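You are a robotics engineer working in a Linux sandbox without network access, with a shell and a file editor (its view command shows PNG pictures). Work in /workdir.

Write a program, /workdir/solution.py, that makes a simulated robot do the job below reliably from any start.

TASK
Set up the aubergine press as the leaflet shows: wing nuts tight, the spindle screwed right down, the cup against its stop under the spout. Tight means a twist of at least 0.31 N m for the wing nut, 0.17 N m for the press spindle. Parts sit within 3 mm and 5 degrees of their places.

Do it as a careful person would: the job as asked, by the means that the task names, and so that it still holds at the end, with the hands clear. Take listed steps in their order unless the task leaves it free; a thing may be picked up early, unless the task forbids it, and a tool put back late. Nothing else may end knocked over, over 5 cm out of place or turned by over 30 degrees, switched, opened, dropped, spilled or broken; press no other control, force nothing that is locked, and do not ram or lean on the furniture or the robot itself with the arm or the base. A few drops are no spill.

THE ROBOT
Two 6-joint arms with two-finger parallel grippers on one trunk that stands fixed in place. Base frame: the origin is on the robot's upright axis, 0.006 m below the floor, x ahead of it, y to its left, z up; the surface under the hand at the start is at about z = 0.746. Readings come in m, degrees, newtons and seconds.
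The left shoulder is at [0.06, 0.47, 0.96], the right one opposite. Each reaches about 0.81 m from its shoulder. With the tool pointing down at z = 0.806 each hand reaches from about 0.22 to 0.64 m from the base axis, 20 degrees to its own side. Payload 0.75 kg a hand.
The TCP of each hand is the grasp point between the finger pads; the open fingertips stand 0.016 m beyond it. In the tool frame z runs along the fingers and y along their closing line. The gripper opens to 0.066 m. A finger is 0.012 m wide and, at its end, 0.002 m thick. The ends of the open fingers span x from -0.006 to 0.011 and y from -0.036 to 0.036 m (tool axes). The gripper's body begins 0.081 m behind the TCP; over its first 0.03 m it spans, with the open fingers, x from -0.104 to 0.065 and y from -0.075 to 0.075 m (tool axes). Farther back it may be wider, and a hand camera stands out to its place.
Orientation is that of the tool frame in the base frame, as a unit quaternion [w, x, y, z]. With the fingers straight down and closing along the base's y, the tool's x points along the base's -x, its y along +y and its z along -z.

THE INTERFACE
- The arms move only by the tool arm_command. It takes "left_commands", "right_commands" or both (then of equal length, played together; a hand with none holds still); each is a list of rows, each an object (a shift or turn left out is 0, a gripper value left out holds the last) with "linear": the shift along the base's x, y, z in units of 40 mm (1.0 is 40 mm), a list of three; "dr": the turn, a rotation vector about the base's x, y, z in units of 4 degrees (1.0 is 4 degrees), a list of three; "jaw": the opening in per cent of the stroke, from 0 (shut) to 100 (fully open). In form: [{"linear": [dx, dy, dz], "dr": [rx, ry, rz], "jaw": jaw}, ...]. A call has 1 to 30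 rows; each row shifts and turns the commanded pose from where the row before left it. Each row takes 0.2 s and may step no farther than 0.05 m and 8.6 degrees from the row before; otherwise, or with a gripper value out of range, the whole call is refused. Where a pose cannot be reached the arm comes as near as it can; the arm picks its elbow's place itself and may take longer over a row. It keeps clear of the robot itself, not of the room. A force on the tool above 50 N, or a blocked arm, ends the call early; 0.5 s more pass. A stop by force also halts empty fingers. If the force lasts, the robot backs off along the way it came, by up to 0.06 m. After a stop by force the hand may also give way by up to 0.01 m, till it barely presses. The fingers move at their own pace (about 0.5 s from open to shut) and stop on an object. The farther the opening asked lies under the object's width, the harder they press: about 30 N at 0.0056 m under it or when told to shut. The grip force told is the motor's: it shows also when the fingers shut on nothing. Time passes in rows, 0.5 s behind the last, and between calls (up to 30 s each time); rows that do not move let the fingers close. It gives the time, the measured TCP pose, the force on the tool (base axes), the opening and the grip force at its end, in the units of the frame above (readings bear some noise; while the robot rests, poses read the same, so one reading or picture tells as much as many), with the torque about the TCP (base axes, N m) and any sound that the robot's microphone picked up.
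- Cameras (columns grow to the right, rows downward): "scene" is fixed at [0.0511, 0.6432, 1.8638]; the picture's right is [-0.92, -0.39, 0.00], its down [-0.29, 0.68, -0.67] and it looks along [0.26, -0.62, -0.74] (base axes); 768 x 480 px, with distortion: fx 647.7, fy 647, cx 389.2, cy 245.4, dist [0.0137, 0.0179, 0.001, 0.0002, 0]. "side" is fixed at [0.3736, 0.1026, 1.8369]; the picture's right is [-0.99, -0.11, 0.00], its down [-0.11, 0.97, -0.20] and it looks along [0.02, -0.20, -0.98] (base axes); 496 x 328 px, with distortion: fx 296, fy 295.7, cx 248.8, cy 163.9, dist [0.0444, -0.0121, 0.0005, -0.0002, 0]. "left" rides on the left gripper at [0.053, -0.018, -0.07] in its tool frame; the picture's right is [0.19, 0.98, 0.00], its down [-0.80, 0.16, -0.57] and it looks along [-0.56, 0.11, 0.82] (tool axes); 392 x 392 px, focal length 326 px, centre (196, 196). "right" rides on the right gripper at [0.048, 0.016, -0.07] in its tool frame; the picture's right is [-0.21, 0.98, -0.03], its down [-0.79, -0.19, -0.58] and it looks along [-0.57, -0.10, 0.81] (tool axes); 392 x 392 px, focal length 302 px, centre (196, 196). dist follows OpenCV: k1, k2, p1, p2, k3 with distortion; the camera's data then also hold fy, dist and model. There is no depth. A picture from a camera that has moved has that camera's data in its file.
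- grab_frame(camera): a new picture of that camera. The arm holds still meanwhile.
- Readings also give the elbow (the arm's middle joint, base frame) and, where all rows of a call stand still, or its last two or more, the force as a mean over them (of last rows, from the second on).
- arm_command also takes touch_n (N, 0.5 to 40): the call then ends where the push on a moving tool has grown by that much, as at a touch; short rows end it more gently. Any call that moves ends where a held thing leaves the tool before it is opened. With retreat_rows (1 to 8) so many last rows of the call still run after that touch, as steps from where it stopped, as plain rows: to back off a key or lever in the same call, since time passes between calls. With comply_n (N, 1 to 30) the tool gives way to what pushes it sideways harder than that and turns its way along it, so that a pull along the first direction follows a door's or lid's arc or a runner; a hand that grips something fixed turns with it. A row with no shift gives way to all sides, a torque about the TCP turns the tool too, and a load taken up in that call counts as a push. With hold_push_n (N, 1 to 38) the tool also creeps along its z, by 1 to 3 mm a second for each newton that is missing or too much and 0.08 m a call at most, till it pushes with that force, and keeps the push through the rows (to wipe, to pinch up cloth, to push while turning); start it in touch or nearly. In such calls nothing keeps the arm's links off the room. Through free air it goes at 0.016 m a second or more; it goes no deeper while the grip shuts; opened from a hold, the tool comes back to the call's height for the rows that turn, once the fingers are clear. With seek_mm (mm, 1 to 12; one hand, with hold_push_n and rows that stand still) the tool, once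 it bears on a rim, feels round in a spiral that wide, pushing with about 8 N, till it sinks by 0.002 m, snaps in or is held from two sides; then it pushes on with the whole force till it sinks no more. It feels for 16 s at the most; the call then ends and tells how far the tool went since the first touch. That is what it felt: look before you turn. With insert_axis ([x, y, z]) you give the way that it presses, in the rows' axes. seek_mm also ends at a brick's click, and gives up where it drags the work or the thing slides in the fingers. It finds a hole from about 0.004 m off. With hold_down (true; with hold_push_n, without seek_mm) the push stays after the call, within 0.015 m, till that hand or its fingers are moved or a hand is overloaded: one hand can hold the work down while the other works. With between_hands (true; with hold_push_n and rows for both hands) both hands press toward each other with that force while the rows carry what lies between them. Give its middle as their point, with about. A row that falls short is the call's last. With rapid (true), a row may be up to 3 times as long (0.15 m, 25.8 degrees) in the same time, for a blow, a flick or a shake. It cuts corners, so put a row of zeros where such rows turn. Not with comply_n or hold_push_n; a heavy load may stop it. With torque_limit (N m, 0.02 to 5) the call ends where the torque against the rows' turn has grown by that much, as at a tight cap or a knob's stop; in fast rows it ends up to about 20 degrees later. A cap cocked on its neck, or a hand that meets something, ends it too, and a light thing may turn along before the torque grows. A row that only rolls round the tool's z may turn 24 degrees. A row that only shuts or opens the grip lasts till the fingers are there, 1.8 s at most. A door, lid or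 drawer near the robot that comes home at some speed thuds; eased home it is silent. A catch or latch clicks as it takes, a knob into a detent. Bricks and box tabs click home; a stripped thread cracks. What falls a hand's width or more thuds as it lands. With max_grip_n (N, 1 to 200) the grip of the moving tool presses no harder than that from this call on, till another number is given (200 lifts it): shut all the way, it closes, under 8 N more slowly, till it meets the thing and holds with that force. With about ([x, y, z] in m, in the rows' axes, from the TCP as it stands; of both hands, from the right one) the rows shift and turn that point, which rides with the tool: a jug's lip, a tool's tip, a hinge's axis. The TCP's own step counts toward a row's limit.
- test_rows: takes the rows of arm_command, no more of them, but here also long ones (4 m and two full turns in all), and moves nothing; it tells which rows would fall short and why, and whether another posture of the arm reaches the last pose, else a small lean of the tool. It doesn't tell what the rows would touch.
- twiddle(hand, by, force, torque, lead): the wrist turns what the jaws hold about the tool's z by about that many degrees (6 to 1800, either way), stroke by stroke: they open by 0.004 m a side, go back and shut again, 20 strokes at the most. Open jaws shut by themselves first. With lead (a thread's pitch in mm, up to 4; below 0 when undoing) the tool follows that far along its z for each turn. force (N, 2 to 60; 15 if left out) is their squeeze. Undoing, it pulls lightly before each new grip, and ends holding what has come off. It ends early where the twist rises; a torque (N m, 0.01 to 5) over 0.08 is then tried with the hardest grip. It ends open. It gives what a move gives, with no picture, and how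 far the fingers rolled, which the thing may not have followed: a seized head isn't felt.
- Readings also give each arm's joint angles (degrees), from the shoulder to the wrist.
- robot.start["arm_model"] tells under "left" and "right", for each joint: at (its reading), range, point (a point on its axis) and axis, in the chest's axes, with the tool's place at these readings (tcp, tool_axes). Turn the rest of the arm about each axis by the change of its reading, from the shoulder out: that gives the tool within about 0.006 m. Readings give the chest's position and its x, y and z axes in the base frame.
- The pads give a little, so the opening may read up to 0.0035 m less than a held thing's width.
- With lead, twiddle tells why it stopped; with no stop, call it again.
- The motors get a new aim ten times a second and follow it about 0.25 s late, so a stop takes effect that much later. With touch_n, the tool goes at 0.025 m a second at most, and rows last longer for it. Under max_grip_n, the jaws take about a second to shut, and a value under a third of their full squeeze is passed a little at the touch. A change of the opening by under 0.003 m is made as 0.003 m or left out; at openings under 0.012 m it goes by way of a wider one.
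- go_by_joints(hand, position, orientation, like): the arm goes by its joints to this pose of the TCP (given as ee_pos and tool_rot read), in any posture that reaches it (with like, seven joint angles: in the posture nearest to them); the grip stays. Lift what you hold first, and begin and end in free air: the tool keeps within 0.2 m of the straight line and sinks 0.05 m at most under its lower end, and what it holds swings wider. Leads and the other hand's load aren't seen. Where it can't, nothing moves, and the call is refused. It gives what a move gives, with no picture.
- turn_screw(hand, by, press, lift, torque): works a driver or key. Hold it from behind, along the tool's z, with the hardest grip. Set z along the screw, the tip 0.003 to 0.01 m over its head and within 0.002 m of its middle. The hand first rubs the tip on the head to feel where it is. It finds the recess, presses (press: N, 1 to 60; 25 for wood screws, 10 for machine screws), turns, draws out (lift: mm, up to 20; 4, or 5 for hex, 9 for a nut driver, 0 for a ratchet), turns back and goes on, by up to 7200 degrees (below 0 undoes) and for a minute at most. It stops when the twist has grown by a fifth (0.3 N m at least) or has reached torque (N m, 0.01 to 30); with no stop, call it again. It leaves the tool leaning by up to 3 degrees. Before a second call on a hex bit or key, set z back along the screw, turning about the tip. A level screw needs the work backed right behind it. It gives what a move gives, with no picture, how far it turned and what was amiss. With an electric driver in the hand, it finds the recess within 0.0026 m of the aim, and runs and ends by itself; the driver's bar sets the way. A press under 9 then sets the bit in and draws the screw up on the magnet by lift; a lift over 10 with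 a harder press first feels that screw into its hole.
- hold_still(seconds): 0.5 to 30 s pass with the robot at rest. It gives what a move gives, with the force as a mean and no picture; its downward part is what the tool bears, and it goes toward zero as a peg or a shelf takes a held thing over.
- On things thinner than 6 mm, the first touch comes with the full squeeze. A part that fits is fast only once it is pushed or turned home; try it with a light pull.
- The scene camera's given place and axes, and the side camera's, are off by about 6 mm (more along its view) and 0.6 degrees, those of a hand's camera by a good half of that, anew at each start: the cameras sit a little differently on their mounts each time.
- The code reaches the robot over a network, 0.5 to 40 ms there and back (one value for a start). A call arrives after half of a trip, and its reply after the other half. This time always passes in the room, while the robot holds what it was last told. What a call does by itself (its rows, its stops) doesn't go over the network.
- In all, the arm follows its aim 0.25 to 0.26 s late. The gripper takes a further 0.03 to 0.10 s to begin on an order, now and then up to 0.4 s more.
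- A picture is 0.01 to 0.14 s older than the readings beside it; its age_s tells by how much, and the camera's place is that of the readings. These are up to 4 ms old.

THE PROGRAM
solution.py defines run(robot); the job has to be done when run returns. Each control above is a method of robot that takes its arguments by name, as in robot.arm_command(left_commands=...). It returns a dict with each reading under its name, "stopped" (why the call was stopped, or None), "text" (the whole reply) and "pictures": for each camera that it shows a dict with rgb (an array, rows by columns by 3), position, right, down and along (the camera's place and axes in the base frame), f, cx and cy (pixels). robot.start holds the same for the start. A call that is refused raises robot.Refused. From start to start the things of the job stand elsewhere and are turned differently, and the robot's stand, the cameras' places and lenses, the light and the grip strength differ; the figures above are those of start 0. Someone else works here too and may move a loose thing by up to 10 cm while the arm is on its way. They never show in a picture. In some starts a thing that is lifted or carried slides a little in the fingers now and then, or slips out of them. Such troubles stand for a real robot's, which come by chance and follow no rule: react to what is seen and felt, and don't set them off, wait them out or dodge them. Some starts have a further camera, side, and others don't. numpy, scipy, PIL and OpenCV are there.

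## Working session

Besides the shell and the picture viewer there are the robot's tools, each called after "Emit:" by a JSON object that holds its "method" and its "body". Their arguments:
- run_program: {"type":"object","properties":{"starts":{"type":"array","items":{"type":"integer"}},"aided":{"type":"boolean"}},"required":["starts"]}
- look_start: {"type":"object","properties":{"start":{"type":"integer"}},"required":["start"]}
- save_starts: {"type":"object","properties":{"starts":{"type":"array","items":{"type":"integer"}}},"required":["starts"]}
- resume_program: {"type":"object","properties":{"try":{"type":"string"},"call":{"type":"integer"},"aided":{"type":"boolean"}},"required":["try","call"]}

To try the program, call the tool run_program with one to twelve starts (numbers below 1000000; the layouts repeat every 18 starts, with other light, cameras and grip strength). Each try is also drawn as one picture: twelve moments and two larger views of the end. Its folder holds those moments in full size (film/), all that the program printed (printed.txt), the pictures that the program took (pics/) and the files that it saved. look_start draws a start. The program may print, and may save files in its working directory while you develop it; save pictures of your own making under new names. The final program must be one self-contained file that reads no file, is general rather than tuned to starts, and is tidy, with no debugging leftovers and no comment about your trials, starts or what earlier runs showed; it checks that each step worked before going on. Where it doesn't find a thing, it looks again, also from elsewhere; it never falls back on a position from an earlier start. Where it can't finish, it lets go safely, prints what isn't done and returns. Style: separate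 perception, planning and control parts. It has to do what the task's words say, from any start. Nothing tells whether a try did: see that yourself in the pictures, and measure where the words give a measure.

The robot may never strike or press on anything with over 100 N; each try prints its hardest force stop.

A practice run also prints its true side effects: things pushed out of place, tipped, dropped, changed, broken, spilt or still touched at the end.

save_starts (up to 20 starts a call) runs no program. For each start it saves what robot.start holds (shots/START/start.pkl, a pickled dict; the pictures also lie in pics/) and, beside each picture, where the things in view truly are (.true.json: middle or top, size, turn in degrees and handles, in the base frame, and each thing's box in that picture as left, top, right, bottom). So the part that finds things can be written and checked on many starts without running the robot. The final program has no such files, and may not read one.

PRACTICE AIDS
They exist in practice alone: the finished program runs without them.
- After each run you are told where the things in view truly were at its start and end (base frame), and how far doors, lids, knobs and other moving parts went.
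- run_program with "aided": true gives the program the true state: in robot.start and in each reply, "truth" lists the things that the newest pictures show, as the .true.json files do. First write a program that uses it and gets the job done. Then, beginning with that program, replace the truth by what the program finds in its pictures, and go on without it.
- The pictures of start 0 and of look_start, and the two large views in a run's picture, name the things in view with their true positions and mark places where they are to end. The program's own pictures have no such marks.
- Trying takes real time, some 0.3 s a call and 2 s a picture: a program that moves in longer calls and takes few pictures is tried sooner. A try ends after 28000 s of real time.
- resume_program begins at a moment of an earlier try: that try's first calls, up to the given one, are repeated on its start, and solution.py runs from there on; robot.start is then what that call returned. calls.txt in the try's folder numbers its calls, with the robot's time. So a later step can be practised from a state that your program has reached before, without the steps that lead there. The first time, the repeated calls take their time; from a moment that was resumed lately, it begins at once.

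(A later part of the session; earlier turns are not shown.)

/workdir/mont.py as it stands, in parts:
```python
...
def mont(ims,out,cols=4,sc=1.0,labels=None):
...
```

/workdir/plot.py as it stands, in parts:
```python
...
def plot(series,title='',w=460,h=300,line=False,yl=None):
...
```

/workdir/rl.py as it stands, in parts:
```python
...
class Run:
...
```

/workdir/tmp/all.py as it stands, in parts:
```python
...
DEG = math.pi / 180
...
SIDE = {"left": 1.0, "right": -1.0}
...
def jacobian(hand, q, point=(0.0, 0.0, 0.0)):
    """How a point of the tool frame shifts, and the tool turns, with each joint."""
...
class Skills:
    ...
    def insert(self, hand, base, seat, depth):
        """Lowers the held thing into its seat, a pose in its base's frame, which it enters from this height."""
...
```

```bash
cd /workdir && cat src/g_control.py src/h_job.py src/i_steps.py
```

```text
# ======================================================================================
# Control
# ======================================================================================

JOINT_SCATTER = np.array([0.06, 0.12, 0.25, 0.2, 0.2, 0.2]) * DEG
JOINT_PACE = np.array([3.0, 3.0, 4.0, 5.5, 5.0, 7.0]) * DEG


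class Link:
    """The line to the robot; keeps the newest readings."""

    def __init__(self, robot):
        self.robot, self.reply = robot, robot.start

    def call(self, name, **arguments):
        self.reply = getattr(self.robot, name)(**arguments)
        return self.reply

    def joints(self):
        return {hand: inverse(hand, read_pose(self.reply, hand)) for hand in SIDE}

    def openings(self):
        return {hand: self.reply[hand + "_opening"] for hand in SIDE}

    def picture(self, camera):
        return self.robot.grab_frame(camera=camera)["pictures"][camera]


class Halted(Trouble):
    """The robot ended a move early."""


class Arm:
    """Moves one soft arm. Each joint rests anywhere within a friction band about its aim, so the
    aim is led ahead to move a joint and set in the middle of the band to keep it still."""

    def __init__(self, link, rig, hand):
        self.link, self.rig, self.hand = link, rig, hand
        self.bias = np.zeros(6)
        self.aim = self.q - self.band(self.q)[0]

    @property
    def q(self):
        return inverse(self.hand, read_pose(self.link.reply, self.hand))

    @property
    def tool(self):
        return self.rig.tool(self.hand, self.q)

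    @property
    def opening(self):
        return self.link.reply[self.hand + "_opening"]

    def band(self, q):
        """The middle and the half width of each joint's band, from its aim."""
        elbow, wrist, tool = skeleton(self.hand, q)
        reach = norm(level(wrist + 0.1 * tool.r[:, 2] - shoulder(self.hand)))
        droop = 0.4 * jacobian(self.hand, q)[3:].T @ np.cross(UP, tool.r[:, 2])
        middle = np.array([0.0, 2.6 * reach, 0.32, droop[3], droop[4], 0.0])
        return middle * DEG + self.bias, np.array([0.16, 0.25 + 1.75 * reach, 0.45, 0.15, 0.2, 0.15]) * DEG

    def anchor(self):
        """Sets the commanded pose to a known one, since rows only tell changes."""
        aim = self.q - self.band(self.q)[0]
        pose = forward(self.hand, aim)
        x, y, z, w = Rotation.from_matrix(pose.r).as_quat()
        self.aim = aim
        try:
            self.link.call("go_by_joints", hand=self.hand, position=pose.p.tolist(), orientation=[w, x, y, z],
                           like=self.link.reply[self.hand + "_joint angles"])
        except self.link.robot.Refused:
            return False
        return True

    def send(self, aims, rest=1):
        """Plays these aims, one a row unless a step is too long for that."""
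        poses = [forward(self.hand, self.aim)]
        for before, aim in zip([self.aim] + aims, aims):
            step = forward(self.hand, aim).minus(poses[-1])
            pieces = 1 + int(max(norm(step[:3]) / 0.047, norm(step[3:]) / (8 * DEG)))
            poses += [forward(self.hand, q) for q in np.linspace(before, aim, pieces + 1)[1:]]
        steps = [b.minus(a) for a, b in zip(poses, poses[1:])] + [np.zeros(6)] * rest
        rows = [{"linear": (s[:3] / 0.04).tolist(), "dr": (s[3:] / (4 * DEG)).tolist()} for s in steps]
        self.aim = aims[-1]
        for i in range(0, len(rows), 30):
            reply = self.link.call("arm_command", **{self.hand + "_commands": rows[i:i + 30]})
            if reply["stopped"] or "out of reach" in reply["text"]:
                self.anchor()
                raise Halted(f"the {self.hand} arm was stopped: {reply['stopped'] or 'out of reach'}")

    def follow(self, path, rest=2):
        """Takes the joints through these values, one a row."""
        path = np.array([self.q, *path])
        ways = np.clip(np.diff(path, axis=0) / (0.03 * DEG), -1, 1)
        aims = []
        for q, way in zip(path, [0.7 * ways[0], *ways]):
            middle, half = self.band(q)
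            aims.append(q - middle + way * half)
        self.send(aims, rest)

    def travel(self, route, pace=1.0):
        """Follows a finely spaced route, easing in and out."""
        route = np.array(route)
        done = np.concatenate([[0], np.cumsum(np.abs(np.diff(route, axis=0) / JOINT_PACE).max(1) + 1e-9)]) / pace
        rows = int(done[-1]) + 3
        speeds = np.minimum(np.minimum(np.arange(1, rows + 1), np.arange(rows, 0, -1)), 3)
        marks = done[-1] * np.cumsum(speeds) / speeds.sum()
        self.follow(np.column_stack([np.interp(marks, done, joint) for joint in route.T]))

    def slide(self, goal, pace=0.5):
        """Moves the tool in a straight line."""
        self.travel([self.rig.joints(self.hand, pose) for pose in straight(self.tool, goal, 16)], pace)

    def miss(self, goal, point):
        """How far this point of the tool frame, and the tool's turn, are from where the goal has them."""
        return (goal @ Pose(point)).minus(self.tool @ Pose(point))

    def nudge(self, goal, point, tolerance, push=0.0):
        """One small move toward the goal by as few joints as will do. The push turns the shoulder's aim
        on downward. Gives how far each joint ended from where it was expected."""
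        q, miss = self.q, self.miss(goal, point) / tolerance
        effect = jacobian(self.hand, q + self.rig.errors[self.hand][12:], point) / tolerance[:, None]
        steps = [np.linalg.lstsq(effect * chosen, miss, rcond=1e-6)[0] * chosen
                 for chosen in itertools.product((0, 1), (1,) if push else (0, 1), *[(0, 1)] * 4)]
        step = min(steps, key=lambda s: ((effect @ s - miss) ** 2).sum()
                   + ((effect * (s != 0) * (JOINT_SCATTER + 0.1 * abs(s))) ** 2).sum() * 0.5)
        middle, half = self.band(q)
        aim = q + step - middle + np.sign(step) * half
        if push:
            aim[1] = q[1] + max(step[1], 0.0) - middle[1] + half[1] + push
        self.send([aim])
        return self.q - q - step

    def settle(self, goal, point=(0.0, 0.0, 0.0), aside=1 * MM, height=2 * MM, turn=1 * DEG, tries=14):
        """Brings the tool to the goal in free air."""
        tolerance = np.array([aside, aside, height, turn, turn, turn])
        for attempt in range(tries):
            miss = self.miss(goal, point) / tolerance
            if max(norm(miss[:2]), abs(miss[2]), norm(miss[3:])) < 1 + attempt / tries:
                break
            self.bias = np.clip(self.bias + 0.3 * self.nudge(goal, point, tolerance), -2 * DEG, 2 * DEG)

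    def lower(self, goal, point=(0.0, 0.0, 0.0), firmness=1.3 * DEG):
        """Goes straight down to the goal, or until something bears the tool; gives the height that is left."""
        tolerance, step = np.array([0.6 * MM, 0.6 * MM, 1.5 * MM, DEG, DEG, DEG]), 3.5 * MM
        push, height = 0.0, -self.miss(goal, point)[2]
        while push < firmness and height > 0:
            self.nudge(goal.shifted((height - step) * UP), point, tolerance, push + 1e-6)
            sunk, height = height + self.miss(goal, point)[2], -self.miss(goal, point)[2]
            push = push + 0.45 * DEG if sunk < 0.9 * MM else max(push - 0.3 * DEG * (sunk > step), 0.0)
        return height

    def relax(self):
        """Stops pressing: sets each aim to where the joint is."""
        self.send([self.q - self.band(self.q)[0]])

    def jaws(self, opening, force=200):
        rows = [{"jaw": float(np.clip(100 * opening / JAW_STROKE, 0, 100))}, {"linear": [0, 0, 0]}]
        self.link.call("arm_command", max_grip_n=force, **{self.hand + "_commands": rows})


# ======================================================================================
# Skills: looking, taking, setting down, screwing
# ======================================================================================

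# Viewpoints high above the table: bearing from the shoulder toward the middle, reach, height, turn, lean, roll.
SURVEY = ((0, 0.28, 1.09, 0, -25, 0), (5, 0.42, 1.12, 25, -10, 15), (8, 0.49, 1.10, 60, 15, 0),
          (20, 0.40, 1.06, -15, 5, -20), (25, 0.29, 1.14, 10, -15, 0), (30, 0.44, 1.06, -35, -15, 0),
          (35, 0.56, 1.10, 20, 40, 20), (42, 0.42, 1.12, 0, 0, -15), (45, 0.58, 1.06, -45, 25, 0),
          (55, 0.45, 1.06, 15, -15, 10), (58, 0.48, 1.10, -70, 5, -10), (50, 0.58, 1.08, -10, 45, 0))


class Skills:
    def __init__(self, robot):
        self.link = Link(robot)
        self.rig = Rig(robot.start)
        self.scene = Scene(self.rig)
        self.planner = Planner(self.rig, self.scene)
        self.arms = {hand: Arm(self.link, self.rig, hand) for hand in SIDE}
        self.fixed_cameras = [name for name in robot.start["pictures"] if name not in SIDE]

    @property
    def plan(self):
        self.planner.note_arms(self.link.joints(), self.link.openings())
        return self.planner

    def view(self, camera):
        return self.rig.view(camera, self.link.picture(camera), self.link.joints(), self.link.openings())

    def move(self, hand, q):
        self.arms[hand].travel(self.plan.route(hand, q), 0.7 if hand in self.scene.held else 1.0)

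    def rest_posture(self, hand):
        return inverse(hand, Pose(shoulder(hand) + [0.24, 0.1 * SIDE[hand], 0.13], tool_axes(20 * DEG * SIDE[hand], 0)))

    def park(self, hand):
        if np.abs(self.arms[hand].q - self.rest_posture(hand)).max() > 5 * DEG:
            self.move(hand, self.rest_posture(hand))

    def survey(self, offset=0.0):
        """Pictures of the whole table from both hands and the fixed cameras."""
        views = [self.view(camera) for camera in self.fixed_cameras]
        for hand, arm in self.arms.items():
            inward = -SIDE[hand] * DEG
            for way, reach, height, turn, lean, roll in SURVEY:
                place = level(shoulder(hand)) + reach * along(way * inward + offset) + height * UP
                axes = tool_axes((way + turn) * inward, lean * DEG, roll * inward)
                arm.travel([arm.q, inverse(hand, Pose(place, axes))])
                views.append(self.view(hand))
            arm.travel([arm.q, self.rest_posture(hand)])
        return views

    def get_ready(self):
        """Calibrates the arms and finds the press and its parts."""
        for hand, arm in self.arms.items():
            arm.travel([arm.q, self.rest_posture(hand)])
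            arm.anchor()
        views, missing = [], ["table"]
        for offset in (0, 8 * DEG, -8 * DEG):
            views += self.survey(offset)
            calibrate(self.rig, views)
            self.scene.things.clear()
            missing = self.scene.search_all(views)
            if not missing:
                return
        raise Trouble("not found: " + ", ".join(missing))

    def look(self, hand, points, distance, count=2, screens=()):
        """Pictures of these points by one hand's camera, from different sides."""
        views = []
        for _ in range(count):
            self.move(hand, self.plan.lookout(hand, points, distance, [v.pose.p for v in views], screens))
            views.append(self.view(hand))
        return views

    def refit(self, name, views, spread):
        """Corrects where a thing stands; tells whether all the views show it there."""
        fit = self.scene.fit(name, self.scene.things[name], views, spread)
        if fit and fit.weakest > 0.75 * GOOD_FIT[fit.thing.kind]:
            self.scene.things[name] = fit.thing
            return True
        return False

    def refit_held(self, hand, views, spread):
        fit = EdgeFit(self.rig, self.scene.held[hand], views, spread, self.scene.others(None), hand)
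        if fit.quality > 0.9 * GOOD_FIT[fit.thing.kind]:
            self.scene.held[hand] = fit.thing
            return True
        return False

    def find(self, name):
        """Looks for a thing that is not where it was: near that place first, then all over the table."""
        last = self.scene.things.pop(name)
        hand = "left" if last.pose.p[1] > -0.05 else "right"
        self.park(OTHER[hand])
        around = np.array([last.pose.p + 0.08 * along(a * DEG) + 0.02 * UP for a in range(0, 360, 45)])
        views = self.look(hand, around, 0.36, 3, [Thing("zone", last.pose, solids=[Tube(130, 0, 60)])])
        views += [self.view(camera) for camera in self.fixed_cameras]
        if name in self.scene.search_all(views):
            raise Trouble(f"the {name} was not found")

    def take(self, name, leg):
        """Picks a thing up; tells whether it was still at its place."""
        hand, arm, things = leg.hand, self.arms[leg.hand], self.scene.things
        spec = GRIPS[PARTS[name]]
        things[name] = things[name].at(leg.start)
        self.park(OTHER[hand])
        arm.jaws(JAW_STROKE)
        eye = approach(leg.start @ leg.grip)[0] @ self.rig.mount(hand).p
        self.move(hand, self.plan.lookout(hand, things[name].surface()[::4], 0.19, [eye]))
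        views = [self.view(hand)]
        if not self.refit(name, views, upright_leeway(PARTS[name], 2)):
            return False
        self.move(hand, self.rig.joints(hand, approach(things[name].pose @ leg.grip)[0]))
        if not self.refit(name, views + [self.view(hand)], upright_leeway(PARTS[name], 2)):
            return False
        _, above, grasp = approach(things[name].pose @ leg.grip)
        arm.jaws(spec.opening * MM)
        arm.slide(above)
        arm.settle(above, aside=1.5 * MM, height=4 * MM)
        arm.slide(grasp.shifted(2 * MM * UP), 0.25)
        arm.settle(grasp, height=1.3 * MM)
        say("grasp miss", arm.miss(grasp, (0, 0, 0))[:3] / MM)
        arm.jaws(0.0, spec.force)
        say("opening", arm.opening / MM, self.link.reply[hand + "_gripper_force"])
        held = arm.tool.inverse() @ things[name].pose
        held = held.shifted([0, leg.grip.inverse().p[1] - held.p[1], 0])
        self.scene.held[hand] = things.pop(name).at(held)
        arm.slide(arm.tool.shifted(spec.lift * MM * UP), 0.3)
        self.refit_held(hand, [self.view(hand)], leeway((1.5, 1, 1.5), (3, 3, 3)))
        return True

    def measure(self, hand, base, points):
        """Has the other hand see where the held thing is against its base."""
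        views = self.look(OTHER[hand], points, 0.17 + norm(np.ptp(points, axis=0)) / 2)
        if base:
            self.refit(base, views, leeway((1, 1, 1), (0, 0, 0.3 * (base in SYMMETRY))))
        return self.refit_held(hand, views, leeway((2, 2, 2), (3, 3, 3)))

    def tool_for(self, hand, pose):
        """The tool's pose that brings the held thing to this pose."""
        return pose @ self.scene.held[hand].pose.inverse()

    def let_go(self, hand, name):
        arm, spec = self.arms[hand], GRIPS[PARTS[name]]
        arm.relax()
        held = self.scene.held.pop(hand)
        self.scene.things[name] = held.at(arm.tool @ held.pose)
        arm.jaws(min(arm.opening + 8 * MM, spec.opening * MM))
        arm.jaws(spec.opening * MM)
        away, above, _ = approach(arm.tool)
        arm.slide(above, 0.3)
        arm.slide(away)

    def insert(self, hand, base, seat, depth):
        """Lowers the held thing into its seat, a pose in its base's frame, which it enters from this height."""
        arm = self.arms[hand]
        for _ in range(4):
            pose = self.scene.things[base].pose @ seat if base else seat
            self.move(hand, self.rig.joints(hand, self.tool_for(hand, pose).shifted((depth + HOVER) * UP)))
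            surface = self.scene.held[hand].at(pose.shifted((depth + HOVER / 2) * UP)).surface()
            self.measure(hand, base, surface[surface[:, 2] < surface[:, 2].min() + 0.03][::3])
            pose = self.scene.things[base].pose @ seat if base else seat
            goal, point = self.tool_for(hand, pose), self.scene.held[hand].pose.p
            arm.slide(goal.shifted((depth + 8 * MM) * UP), 0.3)
            arm.settle(goal.shifted((depth + 5 * MM) * UP), point, aside=0.7 * MM, turn=0.8 * DEG)
            if depth > 15 * MM:
                if arm.lower(goal.shifted((depth - 9 * MM) * UP), point) > 0:
                    arm.slide(goal.shifted((depth + HOVER) * UP), 0.3)
                    continue
                arm.slide(goal.shifted(6 * MM * UP), 0.3)
            left = arm.lower(goal.shifted(-10 * MM * UP), point) - 10 * MM
            say("left", left / MM)
            if left < 4 * MM:
                return
            arm.slide(goal.shifted((depth + HOVER) * UP), 0.3)
        raise Trouble("it does not go into its seat")


# ======================================================================================
# The job
# ======================================================================================

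BAR_SEAT = PLATE_TOP + TUBE_LENGTH
Step = namedtuple("Step", "name base point rim")
Step.__doc__ = """A part, what it goes onto, its place there, and the height at which it first meets that (mm)."""
STEPS = (
    Step("basket", "press", (0, 0, DISH_FLOOR), 81),
    Step("plunger", "basket", (0, 0, 54), 81),
    Step("first tube", "press", (0, ROD_OFFSET, PLATE_TOP), ROD_TOP),
    Step("second tube", "press", (0, -ROD_OFFSET, PLATE_TOP), ROD_TOP),
    Step("crossbar", "press", (0, 0, BAR_SEAT), ROD_TOP),
    Step("first nut", "press", (0, ROD_OFFSET, ROD_TOP), ROD_TOP),
    Step("second nut", "press", (0, -ROD_OFFSET, ROD_TOP), ROD_TOP),
    Step("spindle", "crossbar", (0, 0, BOSS_TOP), BOSS_TOP),
    Step("cup", "press", (CUP_PLACE - 24, 0, PLATE_TOP), PLATE_TOP),
)


def place_of(step, scene):
    base, kind = scene.things[step.base], PARTS[step.name]
    poses = spun(Pose(base.point(*step.point), rot_z(base.pose.yaw + 90 * DEG)), 180 if kind == "crossbar" else 10)
    depth = (step.rim - step.point[2]) * base.scale * MM
    return Place(poses, (depth + HOVER) * UP, -30 * DEG * (kind in ("nut", "spindle")))


class Job(Skills):
    def bring(self, step):
        """Carries a part to its seat, by way of the table if it has to change hands; gives the hand that holds it."""
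        for _ in range(6):
            place = place_of(step, self.scene)
            leg, spare = self.plan.carry(step.name, place)
            say("LEG", step.name, leg.hand, "%.2f" % leg.cost, "relay" if spare else "", "lean %.0f" % (180 - leg.grip.tilt / DEG))
            if not self.take(step.name, leg):
                self.find(step.name)
            elif spare:
                self.insert(leg.hand, None, leg.goal, 0.0)
                self.let_go(leg.hand, step.name)
                self.scene.things[step.name] = self.scene.things[step.name].at(leg.goal)
            else:
                seat = self.scene.things[step.base].pose.inverse() @ leg.goal
                self.insert(leg.hand, step.base, seat, place.entry[2] - HOVER)
                return leg.hand
        raise Trouble(f"the {step.name} could not be fetched")
```

```bash
cd /workdir && cat build.py dev/wrap.py exp/x1.py exp/x2.py rl.py tmp/plan.py; ls runs exp tmp dev
```

```text
#!/usr/bin/env python3
"""build.py final | build.py EXP [RUN CALL]"""
import sys,glob,pickle,zlib,base64,re
src=''.join(open(f).read() for f in sorted(glob.glob('/workdir/src/[a-z]_*.py')))
if sys.argv[1]=='final':
    src=re.sub(r'(?m)^ *say\(.*\n','',src)
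else:
    R=None
    if len(sys.argv)>2:
        C=pickle.load(open(f'/workdir/runs/{sys.argv[2]}/log.pkl','rb'))['calls']; n=int(sys.argv[3]); C=[c for c in C if c['n']<=n]
        print(C[-1]['n'],C[-1]['name'],C[-1]['where'])
        rep=[c['reply'] for c in C if 'left_ee_pos' in c['reply']][-1]
        R=base64.b64encode(zlib.compress(pickle.dumps(dict(n=n,state=C[-1]['state'],reply=rep)))).decode()
    src+=open('/workdir/dev/wrap.py').read()+f'RESUME={R!r}\n'+open(f'/workdir/exp/{sys.argv[1]}.py').read()
compile(src,'solution.py','exec'); open('/workdir/solution.py','w').write(src)


# ---- development wrapper ----
import pickle,time,base64,zlib,traceback
np.set_printoptions(precision=2,suppress=True,linewidth=220)
DEV=dict(calls=[],fits=[],views={},n=0,job=None,t0=time.time())
def _pt(t): return (t.kind,t.pose.p.copy(),t.pose.r.copy(),t.scale)
def _tp(t): return Thing(t[0],Pose(t[1],t[2]),t[3])
def _snap(j):
    return dict(mounts={k:(m.p,m.r) for k,m in j.rig.mounts.items()},errors={k:e.copy() for k,e in j.rig.errors.items()},table=j.rig.table,
        things={k:_pt(t) for k,t in j.scene.things.items()},held={k:_pt(t) for k,t in j.scene.held.items()},
        arms={h:{k:(v.copy() if hasattr(v,'copy') else v) for k,v in vars(a).items() if k not in('link','rig')} for h,a in j.arms.items()},fixed=list(j.fixed_cameras))
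def _restore(j,s):
    j.rig.mounts={k:Pose(*m) for k,m in s['mounts'].items()}; j.rig.errors=s['errors']; j.rig.table=s['table']
    j.scene.things.update({k:_tp(t) for k,t in s['things'].items()}); j.scene.held.update({k:_tp(t) for k,t in s['held'].items()})
    for h,a in j.arms.items(): vars(a).update(s['arms'][h])
    j.fixed_cameras=s['fixed']
def say(*a): print('[%d]'%DEV['n'],*a,flush=True)
class _Robot:
    def __init__(s,r,start=None): s.r=r; s.start=start or r.start; s.Refused=r.Refused
    def __getattr__(s,name):
        def f(**k):
            if DEV['calls'] and DEV['job']:
                a=DEV['calls'][-1]['state']['arms']; st=DEV['calls'][-1]['state']=_snap(DEV['job'])
                for h in a: st['arms'][h]={**a[h],'bias':st['arms'][h]['bias']}
            DEV['n']+=1
            where='>'.join(f.name for f in traceback.extract_stack()[4:-1] if f.name not in('call','send','<listcomp>'))
            try: r=getattr(s.r,name)(**k)
            except s.Refused as e: say('REFUSED',name,e); raise
            if r.get('stopped'): say('STOPPED',r['stopped'],where)
            if r.get('truth'): DEV['truth']={**DEV.get('truth',{}),'now':r['truth']}
            for l in r['text'].splitlines():
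                if 'sound' in l or 'heard' in l: say('SOUND',l,where)
            small={**r,'pictures':{n:{a:b for a,b in p.items() if a!='rgb'} for n,p in (r.get('pictures') or {}).items()}}
            DEV['calls'].append(dict(n=DEV['n'],name=name,args=k,reply=small,where=where,state=_snap(DEV['job'])))
            return r
        return f
_vi=View.__init__
def _view_init(s,*a):
    _vi(s,*a); s.n=DEV['n']; DEV['views'][s.n]=(s.name,s.joints,s.openings)
View.__init__=_view_init
_fi=EdgeFit.__init__
def _fit_init(s,rig,guess,views,spread,others=(),hand=None):
    _fi(s,rig,guess,views,spread,others,hand)
    DEV['fits'].append(dict(n=DEV['n'],guess=_pt(guess),thing=_pt(s.thing),views=[v.n for v in views],spread=spread,others=[_pt(o) for o in others],hand=hand,quality=s.quality,count=s.count))
    if len(views)<9: say('  fit#%d'%(len(DEV['fits'])-1),guess.kind,hand or '',[v.n for v in views],'q%.2f n%d'%(s.quality,s.count),'d',s.change[:3]/MM,s.change[3:6]/DEG)
EdgeFit.__init__=_fit_init
def run(robot):
    R=pickle.loads(zlib.decompress(base64.b64decode(RESUME))) if RESUME else None
    j=DEV['job']=(globals().get('Job') or Skills)(_Robot(robot,R and {**R['reply'],**{k:v for k,v in robot.start.items()},'pictures':{}}))
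    if R: _restore(j,R['state']); DEV['n']=R['n']
    try: experiment(j)
    finally:
        say('real time %.0f s, cpu %.0f s'%(time.time()-DEV['t0'],time.process_time()))
        pickle.dump({k:DEV[k] for k in('calls','fits','views')},open('log.pkl','wb'))
TN={'basket':'basket','plunger':'plunger','tube':'tube','crossbar':'crossbar','nut':'nut','spindle':'spindle','cup':'cup','block':'block'}
def tr(kind): return ' ; '.join('%s yaw %s tilt %s z %s'%(t['centre'],t['yaw'],t['tilt'],t['foot_top_z'])+''.join(' %s=%s'%kv for kv in t.items() if kv[0] not in('name','centre','yaw','tilt','foot_top_z','size')) for t in DEV.get('truth',{}).get('now',[]) if kind in t['name'])
def experiment(j):
    j.get_ready()
    for n,t in j.scene.things.items(): say(n,t.pose.p/MM,'%.1f %.3f'%(t.pose.yaw/DEG,t.scale))
    for st in STEPS[:6]:
        say('=====',st.name)
        h=j.bring(st); k=PARTS[st.name]; say('truth',tr(k))
        if k=='nut': break
        j.let_go(h,st.name); say('truth',tr(k),'believed',j.scene.things[st.name].pose.p/MM)
def rng(j,h,tool,c):
    ok=lambda a: strain(j.rig.joints(h,tool.turned(a*DEG*UP,c)))<math.inf
    lo=hi=0
    while ok(lo-3) and lo>-180: lo-=3
    while ok(hi+3) and hi<180: hi+=3
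    return lo,hi
def rep(j,h,tag,kind='nut',i=0):
    a=j.arms[h]; r=j.link.reply
    say(tag,tr(kind).split(';')[i],'F',r[h+'_force'],'T',r[h+'_ft_torque'],'open %.1f'%(a.opening/MM),'aim-q',(a.aim+a.band(a.q)[0]-a.q)/DEG)
def experiment(j):
    h='left'; a=j.arms[h]; c=a.tool@j.scene.held[h].pose.p; t0=a.tool
    lo,hi=rng(j,h,t0,c); say('range',lo,hi); rep(j,h,'start')
    a.relax(); rep(j,h,'relaxed')
    def turn(a0,a1,dz=0): a.travel([j.rig.joints(h,t0.turned(x*DEG*UP,c).shifted(dz*UP)) for x in np.linspace(a0,a1,20)],0.6)
    A=np.linspace(0,lo,4)
    for x,y in zip(A,A[1:]): turn(x,y,-0.001); rep(j,h,'turned %d'%y)
    a.jaws(0.066); rep(j,h,'opened')
    s=min(lo+90,hi)
    for k in range(6):
        dz=0.005 if k%2==0 else -0.001
        turn(lo,s,dz); a.settle(t0.turned(s*DEG*UP,c).shifted(dz*UP)); rep(j,h,'back')
        a.jaws(0); rep(j,h,'closed'); j.view(h)
        turn(s,lo,dz); rep(j,h,'turned')
        a.jaws(0.066); rep(j,h,'opened')
    j.view('right'); say(j.link.reply['truth'])
"""run-log loader"""
from lib import *
def _tp(t): return Thing(t[0],Pose(t[1],t[2]),t[3])
class Run:
    def __init__(s,d):
        s.d=d=sorted(glob.glob(f'/workdir/runs/{d}'))[-1]; L=pickle.load(open(d+'/log.pkl','rb'))
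        s.calls={c['n']:c for c in L['calls']}; s.fits=L['fits']; s.vi=L['views']; s.last=max(s.calls); s._v={}
        fs=[f for f in sorted(glob.glob(d+'/pics/*.png'),key=lambda f:int(os.path.basename(f).split('_')[0])) if not os.path.basename(f).startswith('000')]
        ns=[n for n,c in s.calls.items() if c['name']=='grab_frame']; s.files=dict(zip(ns[::-1],fs[::-1]))
    def rig(s,n=None):
        st=s.calls[n or s.last]['state']; r=Rig({'pictures':{}}); r.mounts={k:Pose(*m) for k,m in st['mounts'].items()}; r.errors={k:e.copy() for k,e in st['errors'].items()}; r.table=st['table']; return r
    def scene(s,n=None):
        st=s.calls[n or s.last]['state']; sc=Scene(s.rig(n)); sc.things={k:_tp(t) for k,t in st['things'].items()}; sc.held={k:_tp(t) for k,t in st['held'].items()}; return sc
    def reply(s,n):
        while 'left_ee_pos' not in s.calls[n]['reply']: n-=1
        return s.calls[n]['reply']
    def q(s,n,h): return inverse(h,read_pose(s.reply(n),h))
    def planner(s,n):
        sc=s.scene(n); p=Planner(sc.rig,sc); p.note_arms({h:s.q(n,h) for h in SIDE},{h:s.reply(n)[h+'_opening'] for h in SIDE}); return p
    def view(s,n,rig=None):
        name,j,o=s.vi[n]; pic={**s.calls[n]['reply']['pictures'][name],'rgb':cv2.imread(s.files[n])[...,::-1]}
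        v=(rig or s.rig()).view(name,pic,j,o); v.n=n; return v
    def views(s,a=0,b=10**9,rig=None): rig=rig or s.rig(); return [s.view(n,rig) for n in sorted(s.vi) if a<=n<=b]
    def truth(s,n,name=None):
        T=s.calls[n]['reply'].get('truth') or []
        return [t for t in T if name is None or name in t['name']]
    def show(s,ns,cols=4,sc=1.0,out='tmp/a.png'): mont([cv2.imread(s.files[n]) for n in ns if n in s.files],out,cols,sc,[str(n) for n in ns if n in s.files])
def crop(v,things,size=400,centre=None,rad=None,raw=False,dots=True,others=()):
    if centre is None:
        p=things[0].surface(); px=v.project(p); ok=v.contains(px,0); px=px[ok] if ok.any() else v.centre[None]+[[-190,-190],[190,190]]; lo,hi=px.min(0),px.max(0); c=(lo+hi)/2; h=(hi-lo).max()*0.6+6
    else: c=v.project(centre); h=rad*v.f/v.pose.local(centre)[2]
    k=size/2/h; M=np.array([[k,0,size/2-k*c[0]],[0,k,size/2-k*c[1]]])
    im=cv2.warpAffine(v.rgb[...,::-1],M,(size,size),flags=cv2.INTER_CUBIC)
    im=(255*np.clip(im*(0.8/np.percentile(v.rgb.max(-1),90)),0,1)**0.75).astype(np.uint8); out=[im.copy()] if raw else []
    for th in things if dots else []:
        p,_=th.outline(v.pose.p)
        for o in list(things)+list(others):
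            if o is not th and len(p): p=p[~o.hides(v.pose.p,p)]
        for q in v.project(p)*k+M[:,2]:
            if abs(q).max()<2000: cv2.circle(im,tuple((q*8).round().astype(int)),9,(0,255,0) if th is things[0] else (255,0,255),-1,cv2.LINE_AA,3)
    cv2.putText(im,'%s %s'%(getattr(v,'n',''),v.name),(3,14),0,0.45,(0,255,255),1)
    return out+[im]
def showfits(R,ids,size=320,cols=4,raw=False,full=False):
    ims=[]
    for i in ids:
        f=R.fits[i]; rig=R.rig(f['n']); th=_tp(f['thing'])
        for n in f['views']:
            v=R.view(n,rig); t=th.at(rig.tool(f['hand'],v.joints[f['hand']])@th.pose) if f['hand'] else th
            o=crop(v,[t],size,raw=raw,others=[_tp(o) for o in f['others']],**(dict(centre=v.pose@[0,0,1],rad=196/v.f) if full else {})); cv2.putText(o[-1],'#%d q%.2f'%(i,f['quality']),(3,30),0,0.45,(0,255,255),1); ims+=o
    mont(ims,'tmp/a.png',cols)
from measure import *
def load(s):
    tz,T=pickle.load(open('tmp/layouts.pkl','rb'))[s]
    st=pickle.load(open(f'shots/{s}/start.pkl','rb')); rig=Rig(st); rig.table=tz; sc=Scene(rig)
    for k,p,r,c in T:
        n=k if k not in('tube','nut') else ('second ' if 'first '+k in sc.things else 'first ')+k
        sc.things[n]=Thing(k,Pose(p,r),c)
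    return rig,sc,Planner(rig,sc)
def one(s):
    rig,sc,pl=load(s); out=[]; t=time.time()
    for st in STEPS:
        p=place_of(st,sc); o=st.name[-4:]
        for k in range(3):
            try: leg,spare=pl.carry(st.name,p)
            except Trouble: o+=' -------'; break
            o+=' %s%2d %.1f'%(leg.hand[0],round(180-leg.grip.tilt/DEG),leg.cost)
            if st.name=='crossbar': o+='(%d)'%((leg.grip@np.array([3,0,12])*1)[0]*0+(leg.grip@(np.array([3,0,12])*MM))[0]/MM)
            sc.things[st.name]=sc.things[st.name].at(leg.goal)
            if not spare: break
        sc.things[st.name]=sc.things[st.name].at(p.poses[0]); out.append(o)
    return '%2d '%s+'|'.join(out)+' %.0fs'%(time.time()-t)
if __name__=='__main__':
    from multiprocessing import Pool
    for l in Pool(2).imap(one,[int(a) for a in sys.argv[1:]] or range(18)): print(l,flush=True)
dev:
wrap.py

exp:
e1.py
e2.py
e3.py
tour.py
x1.py
x2.py

runs:
002_start14
003_start0
004_start0
004_start1
004_start2
004_start7
005_start0
005_start1
006_start0
007_start0
007_start3
008_start1
008_start13
008_start14
008_start3
009_start1

tmp:
P0.pkl
a.png
all.py
cal0.pkl
cal1.pkl
cal2.pkl
cal7.pkl
det.py
fitm.py
fitm2.py
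full0.pkl
full3.pkl
lay.py
layouts.pkl
leaf.png
left.png
m1.py
m2.py
measure.py
ortho.py
plan.py
right.png
s1.py
s2.py
s3.py
s4.py
sc0.png
sc1.png
sc2.png
sfm.py
sfm0.pkl
sfm1.pkl
sfm2.pkl
sfm7.pkl
sh.py
steps.py
sysid.py
sysid2.py
t.py
tri.py
```

```bash
cd /workdir && cat runs/009_start1/printed.txt | cut -c1-330; ls runs/009_start1 runs/008_start1; cat lib.py mont.py plot.py
```

```text
[396] range -60 51
[396] start  F [-20.7, 16.6, 7.0] T [-0.2, -0.16, 0.02] open 16.0 aim-q [ 0.33  2.31  0.25 -0.08 -0.24  0.18]
[397] relaxed [0.549, 0.109, 0.943] yaw 156.0 tilt 0 z [0.932, 0.954]  F [16.6, -13.8, 8.4] T [0.24, 0.28, -0.01] open 16.0 aim-q [-0.05 -0.01  0.04  0.16 -0.09 -0.23]
[398] turned -20 [0.549, 0.109, 0.943] yaw 136.0 tilt 0 z [0.932, 0.954]  F [-9.1, 5.1, 1.9] T [0.14, -0.1, 0.06] open 16.0 aim-q [-0.19  0.92  0.41  0.27 -0.62 -0.15]
[399] turned -40 [0.549, 0.109, 0.943] yaw 117.0 tilt 0 z [0.932, 0.954]  F [-20.1, 11.3, -3.3] T [0.08, -0.33, 0.11] open 16.0 aim-q [-0.22  1.21 -0.13  0.32  0.04 -0.22]
[400] turned -60 [0.549, 0.109, 0.943] yaw 97.0 tilt 0 z [0.932, 0.954]  F [-26.3, 13.6, -4.4] T [-0.03, -0.46, 0.11] open 16.0 aim-q [-0.21  0.51  1.21  0.18 -0.76 -0.09]
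[401] opened [0.549, 0.109, 0.943] yaw 97.0 tilt 0 z [0.932, 0.954]  F [5.6, -3.6, 5.7] T [0.06, 0.3, -0.13] open 66.1 aim-q [-0.19  0.32  1.46  0.43 -0.73 -0.31]
[403] back [0.549, 0.109, 0.943] yaw 97.0 tilt 0 z [0.932, 0.954]  F [-19.0, 18.3, -5.5] T [-0.25, -0.18, -0.08] open 66.1 aim-q [ 0.15  1.03 -0.23 -0.22  0.04  0.04]
[404] closed [0.549, 0.109, 0.943] yaw 97.0 tilt 0 z [0.932, 0.954]  F [-11.7, 10.1, -0.2] T [0.14, 0.13, 0.11] open 41.8 aim-q [ 0.17  0.84  0.17 -0.23 -0.32  0.12]
[407] turned [0.549, 0.109, 0.943] yaw 7.0 tilt 0 z [0.932, 0.953]  F [-24.3, 11.8, -7.0] T [-0.22, -0.45, 0.13] open 41.8 aim-q [-0.26  0.49  0.81  0.09 -0.35 -0.19]
[408] opened [0.549, 0.109, 0.943] yaw 7.0 tilt 0 z [0.932, 0.953]  F [1.9, -2.4, 1.8] T [-0.01, 0.18, -0.03] open 65.7 aim-q [-0.14  0.73 -0.42  0.21  0.1   0.17]
[410] back [0.549, 0.109, 0.943] yaw 7.0 tilt 0 z [0.932, 0.953]  F [-19.4, 16.9, -4.1] T [-0.21, -0.11, -0.06] open 65.7 aim-q [ 0.19  1.54 -1.17 -0.19  0.77  0.33]
[411] closed [0.549, 0.109, 0.943] yaw 6.0 tilt 0 z [0.932, 0.953]  F [-10.5, 8.8, 0.4] T [0.29, 0.1, 0.05] open 16.0 aim-q [ 0.11  1.45 -0.99 -0.08  0.59  0.26]
[414] turned [0.549, 0.109, 0.942] yaw -82.0 tilt 0 z [0.932, 0.953]  F [-23.1, 12.1, -2.1] T [-0.23, -0.3, 0.14] open 16.0 aim-q [-0.32  1.42 -0.93  0.38  0.78 -0.14]
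[415] opened [0.549, 0.109, 0.942] yaw -82.0 tilt 0 z [0.932, 0.953]  F [-25.9, 14.5, -6.2] T [-0.05, -0.31, 0.11] open 66.1 aim-q [-0.05  1.04 -0.1   0.15 -0.27 -0.13]
[417] back [0.549, 0.109, 0.942] yaw -82.0 tilt 0 z [0.932, 0.953]  F [-19.5, 17.1, -5.0] T [-0.29, -0.13, -0.1] open 66.1 aim-q [ 0.2   1.45 -0.89 -0.19  0.43  0.36]
[418] closed [0.549, 0.109, 0.942] yaw -82.0 tilt 0 z [0.932, 0.953]  F [-19.6, 17.6, 0.1] T [-0.3, -0.13, -0.13] open 41.8 aim-q [ 0.13  1.3  -0.62 -0.15  0.25  0.09]
[421] turned [0.549, 0.109, 0.942] yaw -172.0 tilt 0 z [0.931, 0.953]  F [-23.1, 10.6, -2.0] T [-0.16, -0.42, 0.19] open 41.8 aim-q [-0.29  1.19 -0.37  0.32  0.35 -0.43]
[422] opened [0.549, 0.109, 0.942] yaw -172.0 tilt 0 z [0.931, 0.953]  F [-21.4, 10.5, -6.6] T [-0.06, -0.32, 0.11] open 65.7 aim-q [ 0.06  1.26 -1.29  0.07  0.32  0.46]
[429] back [0.549, 0.109, 0.942] yaw -172.0 tilt 0 z [0.931, 0.953]  F [6.2, -5.2, 0.7] T [0.1, 0.1, 0.05] open 65.7 aim-q [0. 0. 0. 0. 0. 0.]
[430] closed [0.549, 0.109, 0.942] yaw -172.0 tilt 0 z [0.931, 0.953]  F [6.0, -5.2, 0.3] T [0.11, 0.09, 0.01] open 16.0 aim-q [-0.02 -0.04  0.07  0.   -0.03 -0.01]
[433] turned [0.549, 0.109, 0.942] yaw 100.0 tilt 0 z [0.931, 0.953]  F [-21.9, 9.6, -2.0] T [-0.25, -0.28, 0.13] open 15.6 aim-q [-0.35  1.52 -1.03  0.36  0.9  -0.16]
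[434] opened [0.549, 0.109, 0.942] yaw 100.0 tilt 0 z [0.931, 0.953]  F [10.5, -5.3, 5.8] T [0.24, 0.21, -0.06] open 66.1 aim-q [ 0.08  0.81 -0.21  0.32 -0.17 -0.01]
[438] back [0.549, 0.109, 0.942] yaw 100.0 tilt 0 z [0.931, 0.953]  F [24.4, -19.3, 2.7] T [0.11, 0.26, 0.06] open 66.1 aim-q [ 0.19 -1.19 -0.11 -0.05  0.01 -0.03]
[439] closed [0.549, 0.109, 0.942] yaw 100.0 tilt 0 z [0.931, 0.953]  F [13.3, -11.4, -0.1] T [0.19, 0.04, 0.05] open 41.8 aim-q [ 0.14 -1.22 -0.03 -0.04 -0.05 -0.07]
[442] turned [0.549, 0.109, 0.941] yaw 10.0 tilt 0 z [0.931, 0.952]  F [-22.4, 10.9, -1.6] T [-0.38, -0.18, 0.18] open 41.8 aim-q [-0.19  1.18 -0.45  0.02  0.41 -0.07]
[443] opened [0.549, 0.109, 0.941] yaw 10.0 tilt 0 z [0.931, 0.952]  F [8.1, -4.5, 4.4] T [0.06, 0.31, -0.06] open 65.7 aim-q [ 0.05  1.33 -0.93  0.23  0.26  0.13]
[449] back [0.549, 0.109, 0.941] yaw 10.0 tilt 0 z [0.931, 0.952]  F [14.4, -9.7, 2.8] T [0.04, -0.03, -0.03] open 65.7 aim-q [0.24 0.   0.   0.   0.   0.35]
[450] closed [0.549, 0.109, 0.941] yaw 9.0 tilt 0 z [0.931, 0.952]  F [11.9, -11.4, 3.3] T [0.1, 0.29, 0.03] open 15.6 aim-q [ 0.17 -0.03  0.1  -0.07 -0.01  0.29]
[453] turned [0.549, 0.109, 0.941] yaw -79.0 tilt 0 z [0.93, 0.952]  F [-23.4, 10.9, -1.8] T [-0.08, -0.61, 0.19] open 15.6 aim-q [-0.34  0.35  1.22  0.39 -0.64 -0.34]
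[454] opened [0.549, 0.109, 0.941] yaw -79.0 tilt 0 z [0.93, 0.952]  F [9.4, -5.7, 6.2] T [0.24, 0.2, -0.04] open 66.1 aim-q [-0.11  0.42  0.6   0.25 -0.69 -0.03]
[455] [{'name': 'press basket', 'centre': [0.553, 0.023, 0.856], 'size': [0.091, 0.091, 0.076], 'yaw': -156.0, 'tilt': 0, 'foot_top_z': [0.818, 0.894]}, {'name': 'wooden plunger', 'centre': [0.554, 0.022, 0.889], 'size': [0.083, 0.083, 0.043], 'yaw': 171.0, 'tilt': 0, 'foot_top_z': [0.867, 0.91]}, {'name': 'spacer tube', 'centre
[455] real time 759 s, cpu 1 s
runs/008_start1:
calls.txt
film
film.png
log.pkl
pics
printed.txt
solution.py

runs/009_start1:
calls.txt
film
film.png
log.pkl
pics
printed.txt
solution.py
import glob,pickle,json,time,sys,os
_src=''.join(open(f).read() for f in sorted(glob.glob('/workdir/src/[a-z]_*.py')))
open('/workdir/tmp/all.py','w').write(_src)
exec(compile(_src,'/workdir/tmp/all.py','exec'))
np.set_printoptions(precision=2,suppress=True,linewidth=220)
from mont import mont
#!/usr/bin/env python3
import sys,cv2,numpy as np,os
def mont(ims,out,cols=4,sc=1.0,labels=None):
    T=[]
    for i,im in enumerate(ims):
        im=cv2.resize(im,None,fx=sc,fy=sc,interpolation=cv2.INTER_CUBIC if sc>1 else cv2.INTER_AREA) if sc!=1 else im.copy()
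        if labels: cv2.putText(im,labels[i],(3,14),0,0.45,(0,0,0),3); cv2.putText(im,labels[i],(3,14),0,0.45,(0,255,255),1)
        T.append(im)
    h=max(t.shape[0] for t in T); w=max(t.shape[1] for t in T); cols=min(cols,len(T)); rows=(len(T)+cols-1)//cols
    M=np.zeros((rows*h,cols*w,3),np.uint8)
    for i,t in enumerate(T): M[i//cols*h:i//cols*h+t.shape[0],i%cols*w:i%cols*w+t.shape[1]]=t
    cv2.imwrite(out,M)
if __name__=='__main__':
    cols=int(sys.argv[1]); sc=float(sys.argv[2]); fs=sys.argv[3:]
    mont([cv2.imread(f) for f in fs],'/workdir/tmp/a.png',cols,sc,[os.path.basename(f)[:-4] for f in fs])
import numpy as np,cv2
from mont import mont
COL=[(200,60,0),(0,0,220),(0,150,0),(0,140,255),(160,0,160),(120,120,0),(0,0,0),(130,130,130)]
def plot(series,title='',w=460,h=300,line=False,yl=None):
    im=np.full((h,w,3),255,np.uint8)
    X=np.concatenate([np.ravel(s[0]) for s in series]);Y=np.concatenate([np.ravel(s[1]) for s in series])
    x0,x1=X.min(),X.max()+1e-9; y0,y1=yl or (Y.min(),Y.max()+1e-9)
    fx=lambda x:(40+(np.asarray(x)-x0)/(x1-x0)*(w-50)).astype(int); fy=lambda y:(h-20-(np.asarray(y)-y0)/(y1-y0)*(h-40)).astype(int)
    def ticks(a,b):
        s=10**np.floor(np.log10((b-a)/4)); s*= 5 if (b-a)/s>20 else 2 if (b-a)/s>9 else 1
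        return np.arange(np.ceil(a/s)*s,b,s)
    for t in ticks(x0,x1): cv2.line(im,(int(fx(t)),20),(int(fx(t)),h-20),(225,225,225)); cv2.putText(im,'%g'%round(t,5),(int(fx(t))-10,h-5),0,0.35,(0,0,0))
    for t in ticks(y0,y1): cv2.line(im,(40,int(fy(t))),(w-10,int(fy(t))),(225,225,225)); cv2.putText(im,'%g'%round(t,5),(2,int(fy(t))+3),0,0.35,(0,0,0))
    for k,(x,y) in enumerate(series):
        P=np.c_[fx(x),fy(y)].astype(np.int32)
        if line: cv2.polylines(im,[P],False,COL[k%8],1,cv2.LINE_AA)
        for p in P: cv2.circle(im,tuple(map(int,p)),2,COL[k%8],-1)
    cv2.putText(im,title,(45,13),0,0.45,(0,0,0)); return im
```

View /workdir/start0/pics/000_scene.png

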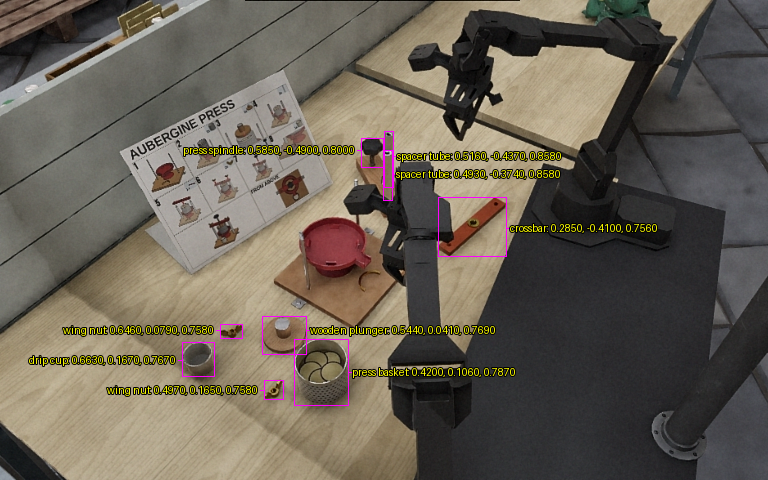

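```bash
cd /workdir && cat > tmp/t.py <<'E'
import sys; sys.path.insert(0,'/workdir')
from rl import *
from plot import plot
ims=[]
D={h:[] for h in SIDE}
for d in ('008_start1','008_start13','008_start14','009_start1'):
    R=Run(d)
    for n,c in R.calls.items():
        if c['name']!='arm_command': continue
        for h in SIDE:
            if h+'_commands' not in c['args']: continue
            q=R.q(n,h); aim=c['state']['arms'][h]['aim']; r=c['reply']
            tau=jacobian(h,q).T@np.r_[r[h+'_force'],r[h+'_ft_torque']]
            D[h].append(np.r_[aim-q,tau])
for k in range(6):
    S=[]
    for h in SIDE:
        A=np.array(D[h]); A=A[abs(A[:,k])<4*DEG]; S.append((A[:,k]/DEG,-A[:,6+k])); print(k,h,np.polyfit(A[:,k],-A[:,6+k],1),np.corrcoef(A[:,k],-A[:,6+k])[0,1])
    ims.append(plot(S,'j%d'%k))
mont(ims,'tmp/a.png',3)
E
python3 tmp/t.py
```

```text
0 left [43.8  0.1] 0.16132442067047317
0 right [-0.14  0.15] -0.0006570114639602833
1 left [70.12  1.23] 0.6131007898797003
1 right [77.55  1.4 ] 0.6791854208596287
2 left [95.93  0.33] 0.2919462316574933
2 right [161.12   0.68] 0.5151825051122473
3 left [ 9.03 -0.01] 0.21961432843947468
3 right [10.77 -0.01] 0.197152370531566
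4 left [-11.4   -0.35] -0.03178302223584582
4 right [33.12 -0.2 ] 0.11596703995032359
5 left [ 1.7  -0.01] 0.22724515155952957
5 right [ 0.2 -0. ] 0.03013470051256343
```

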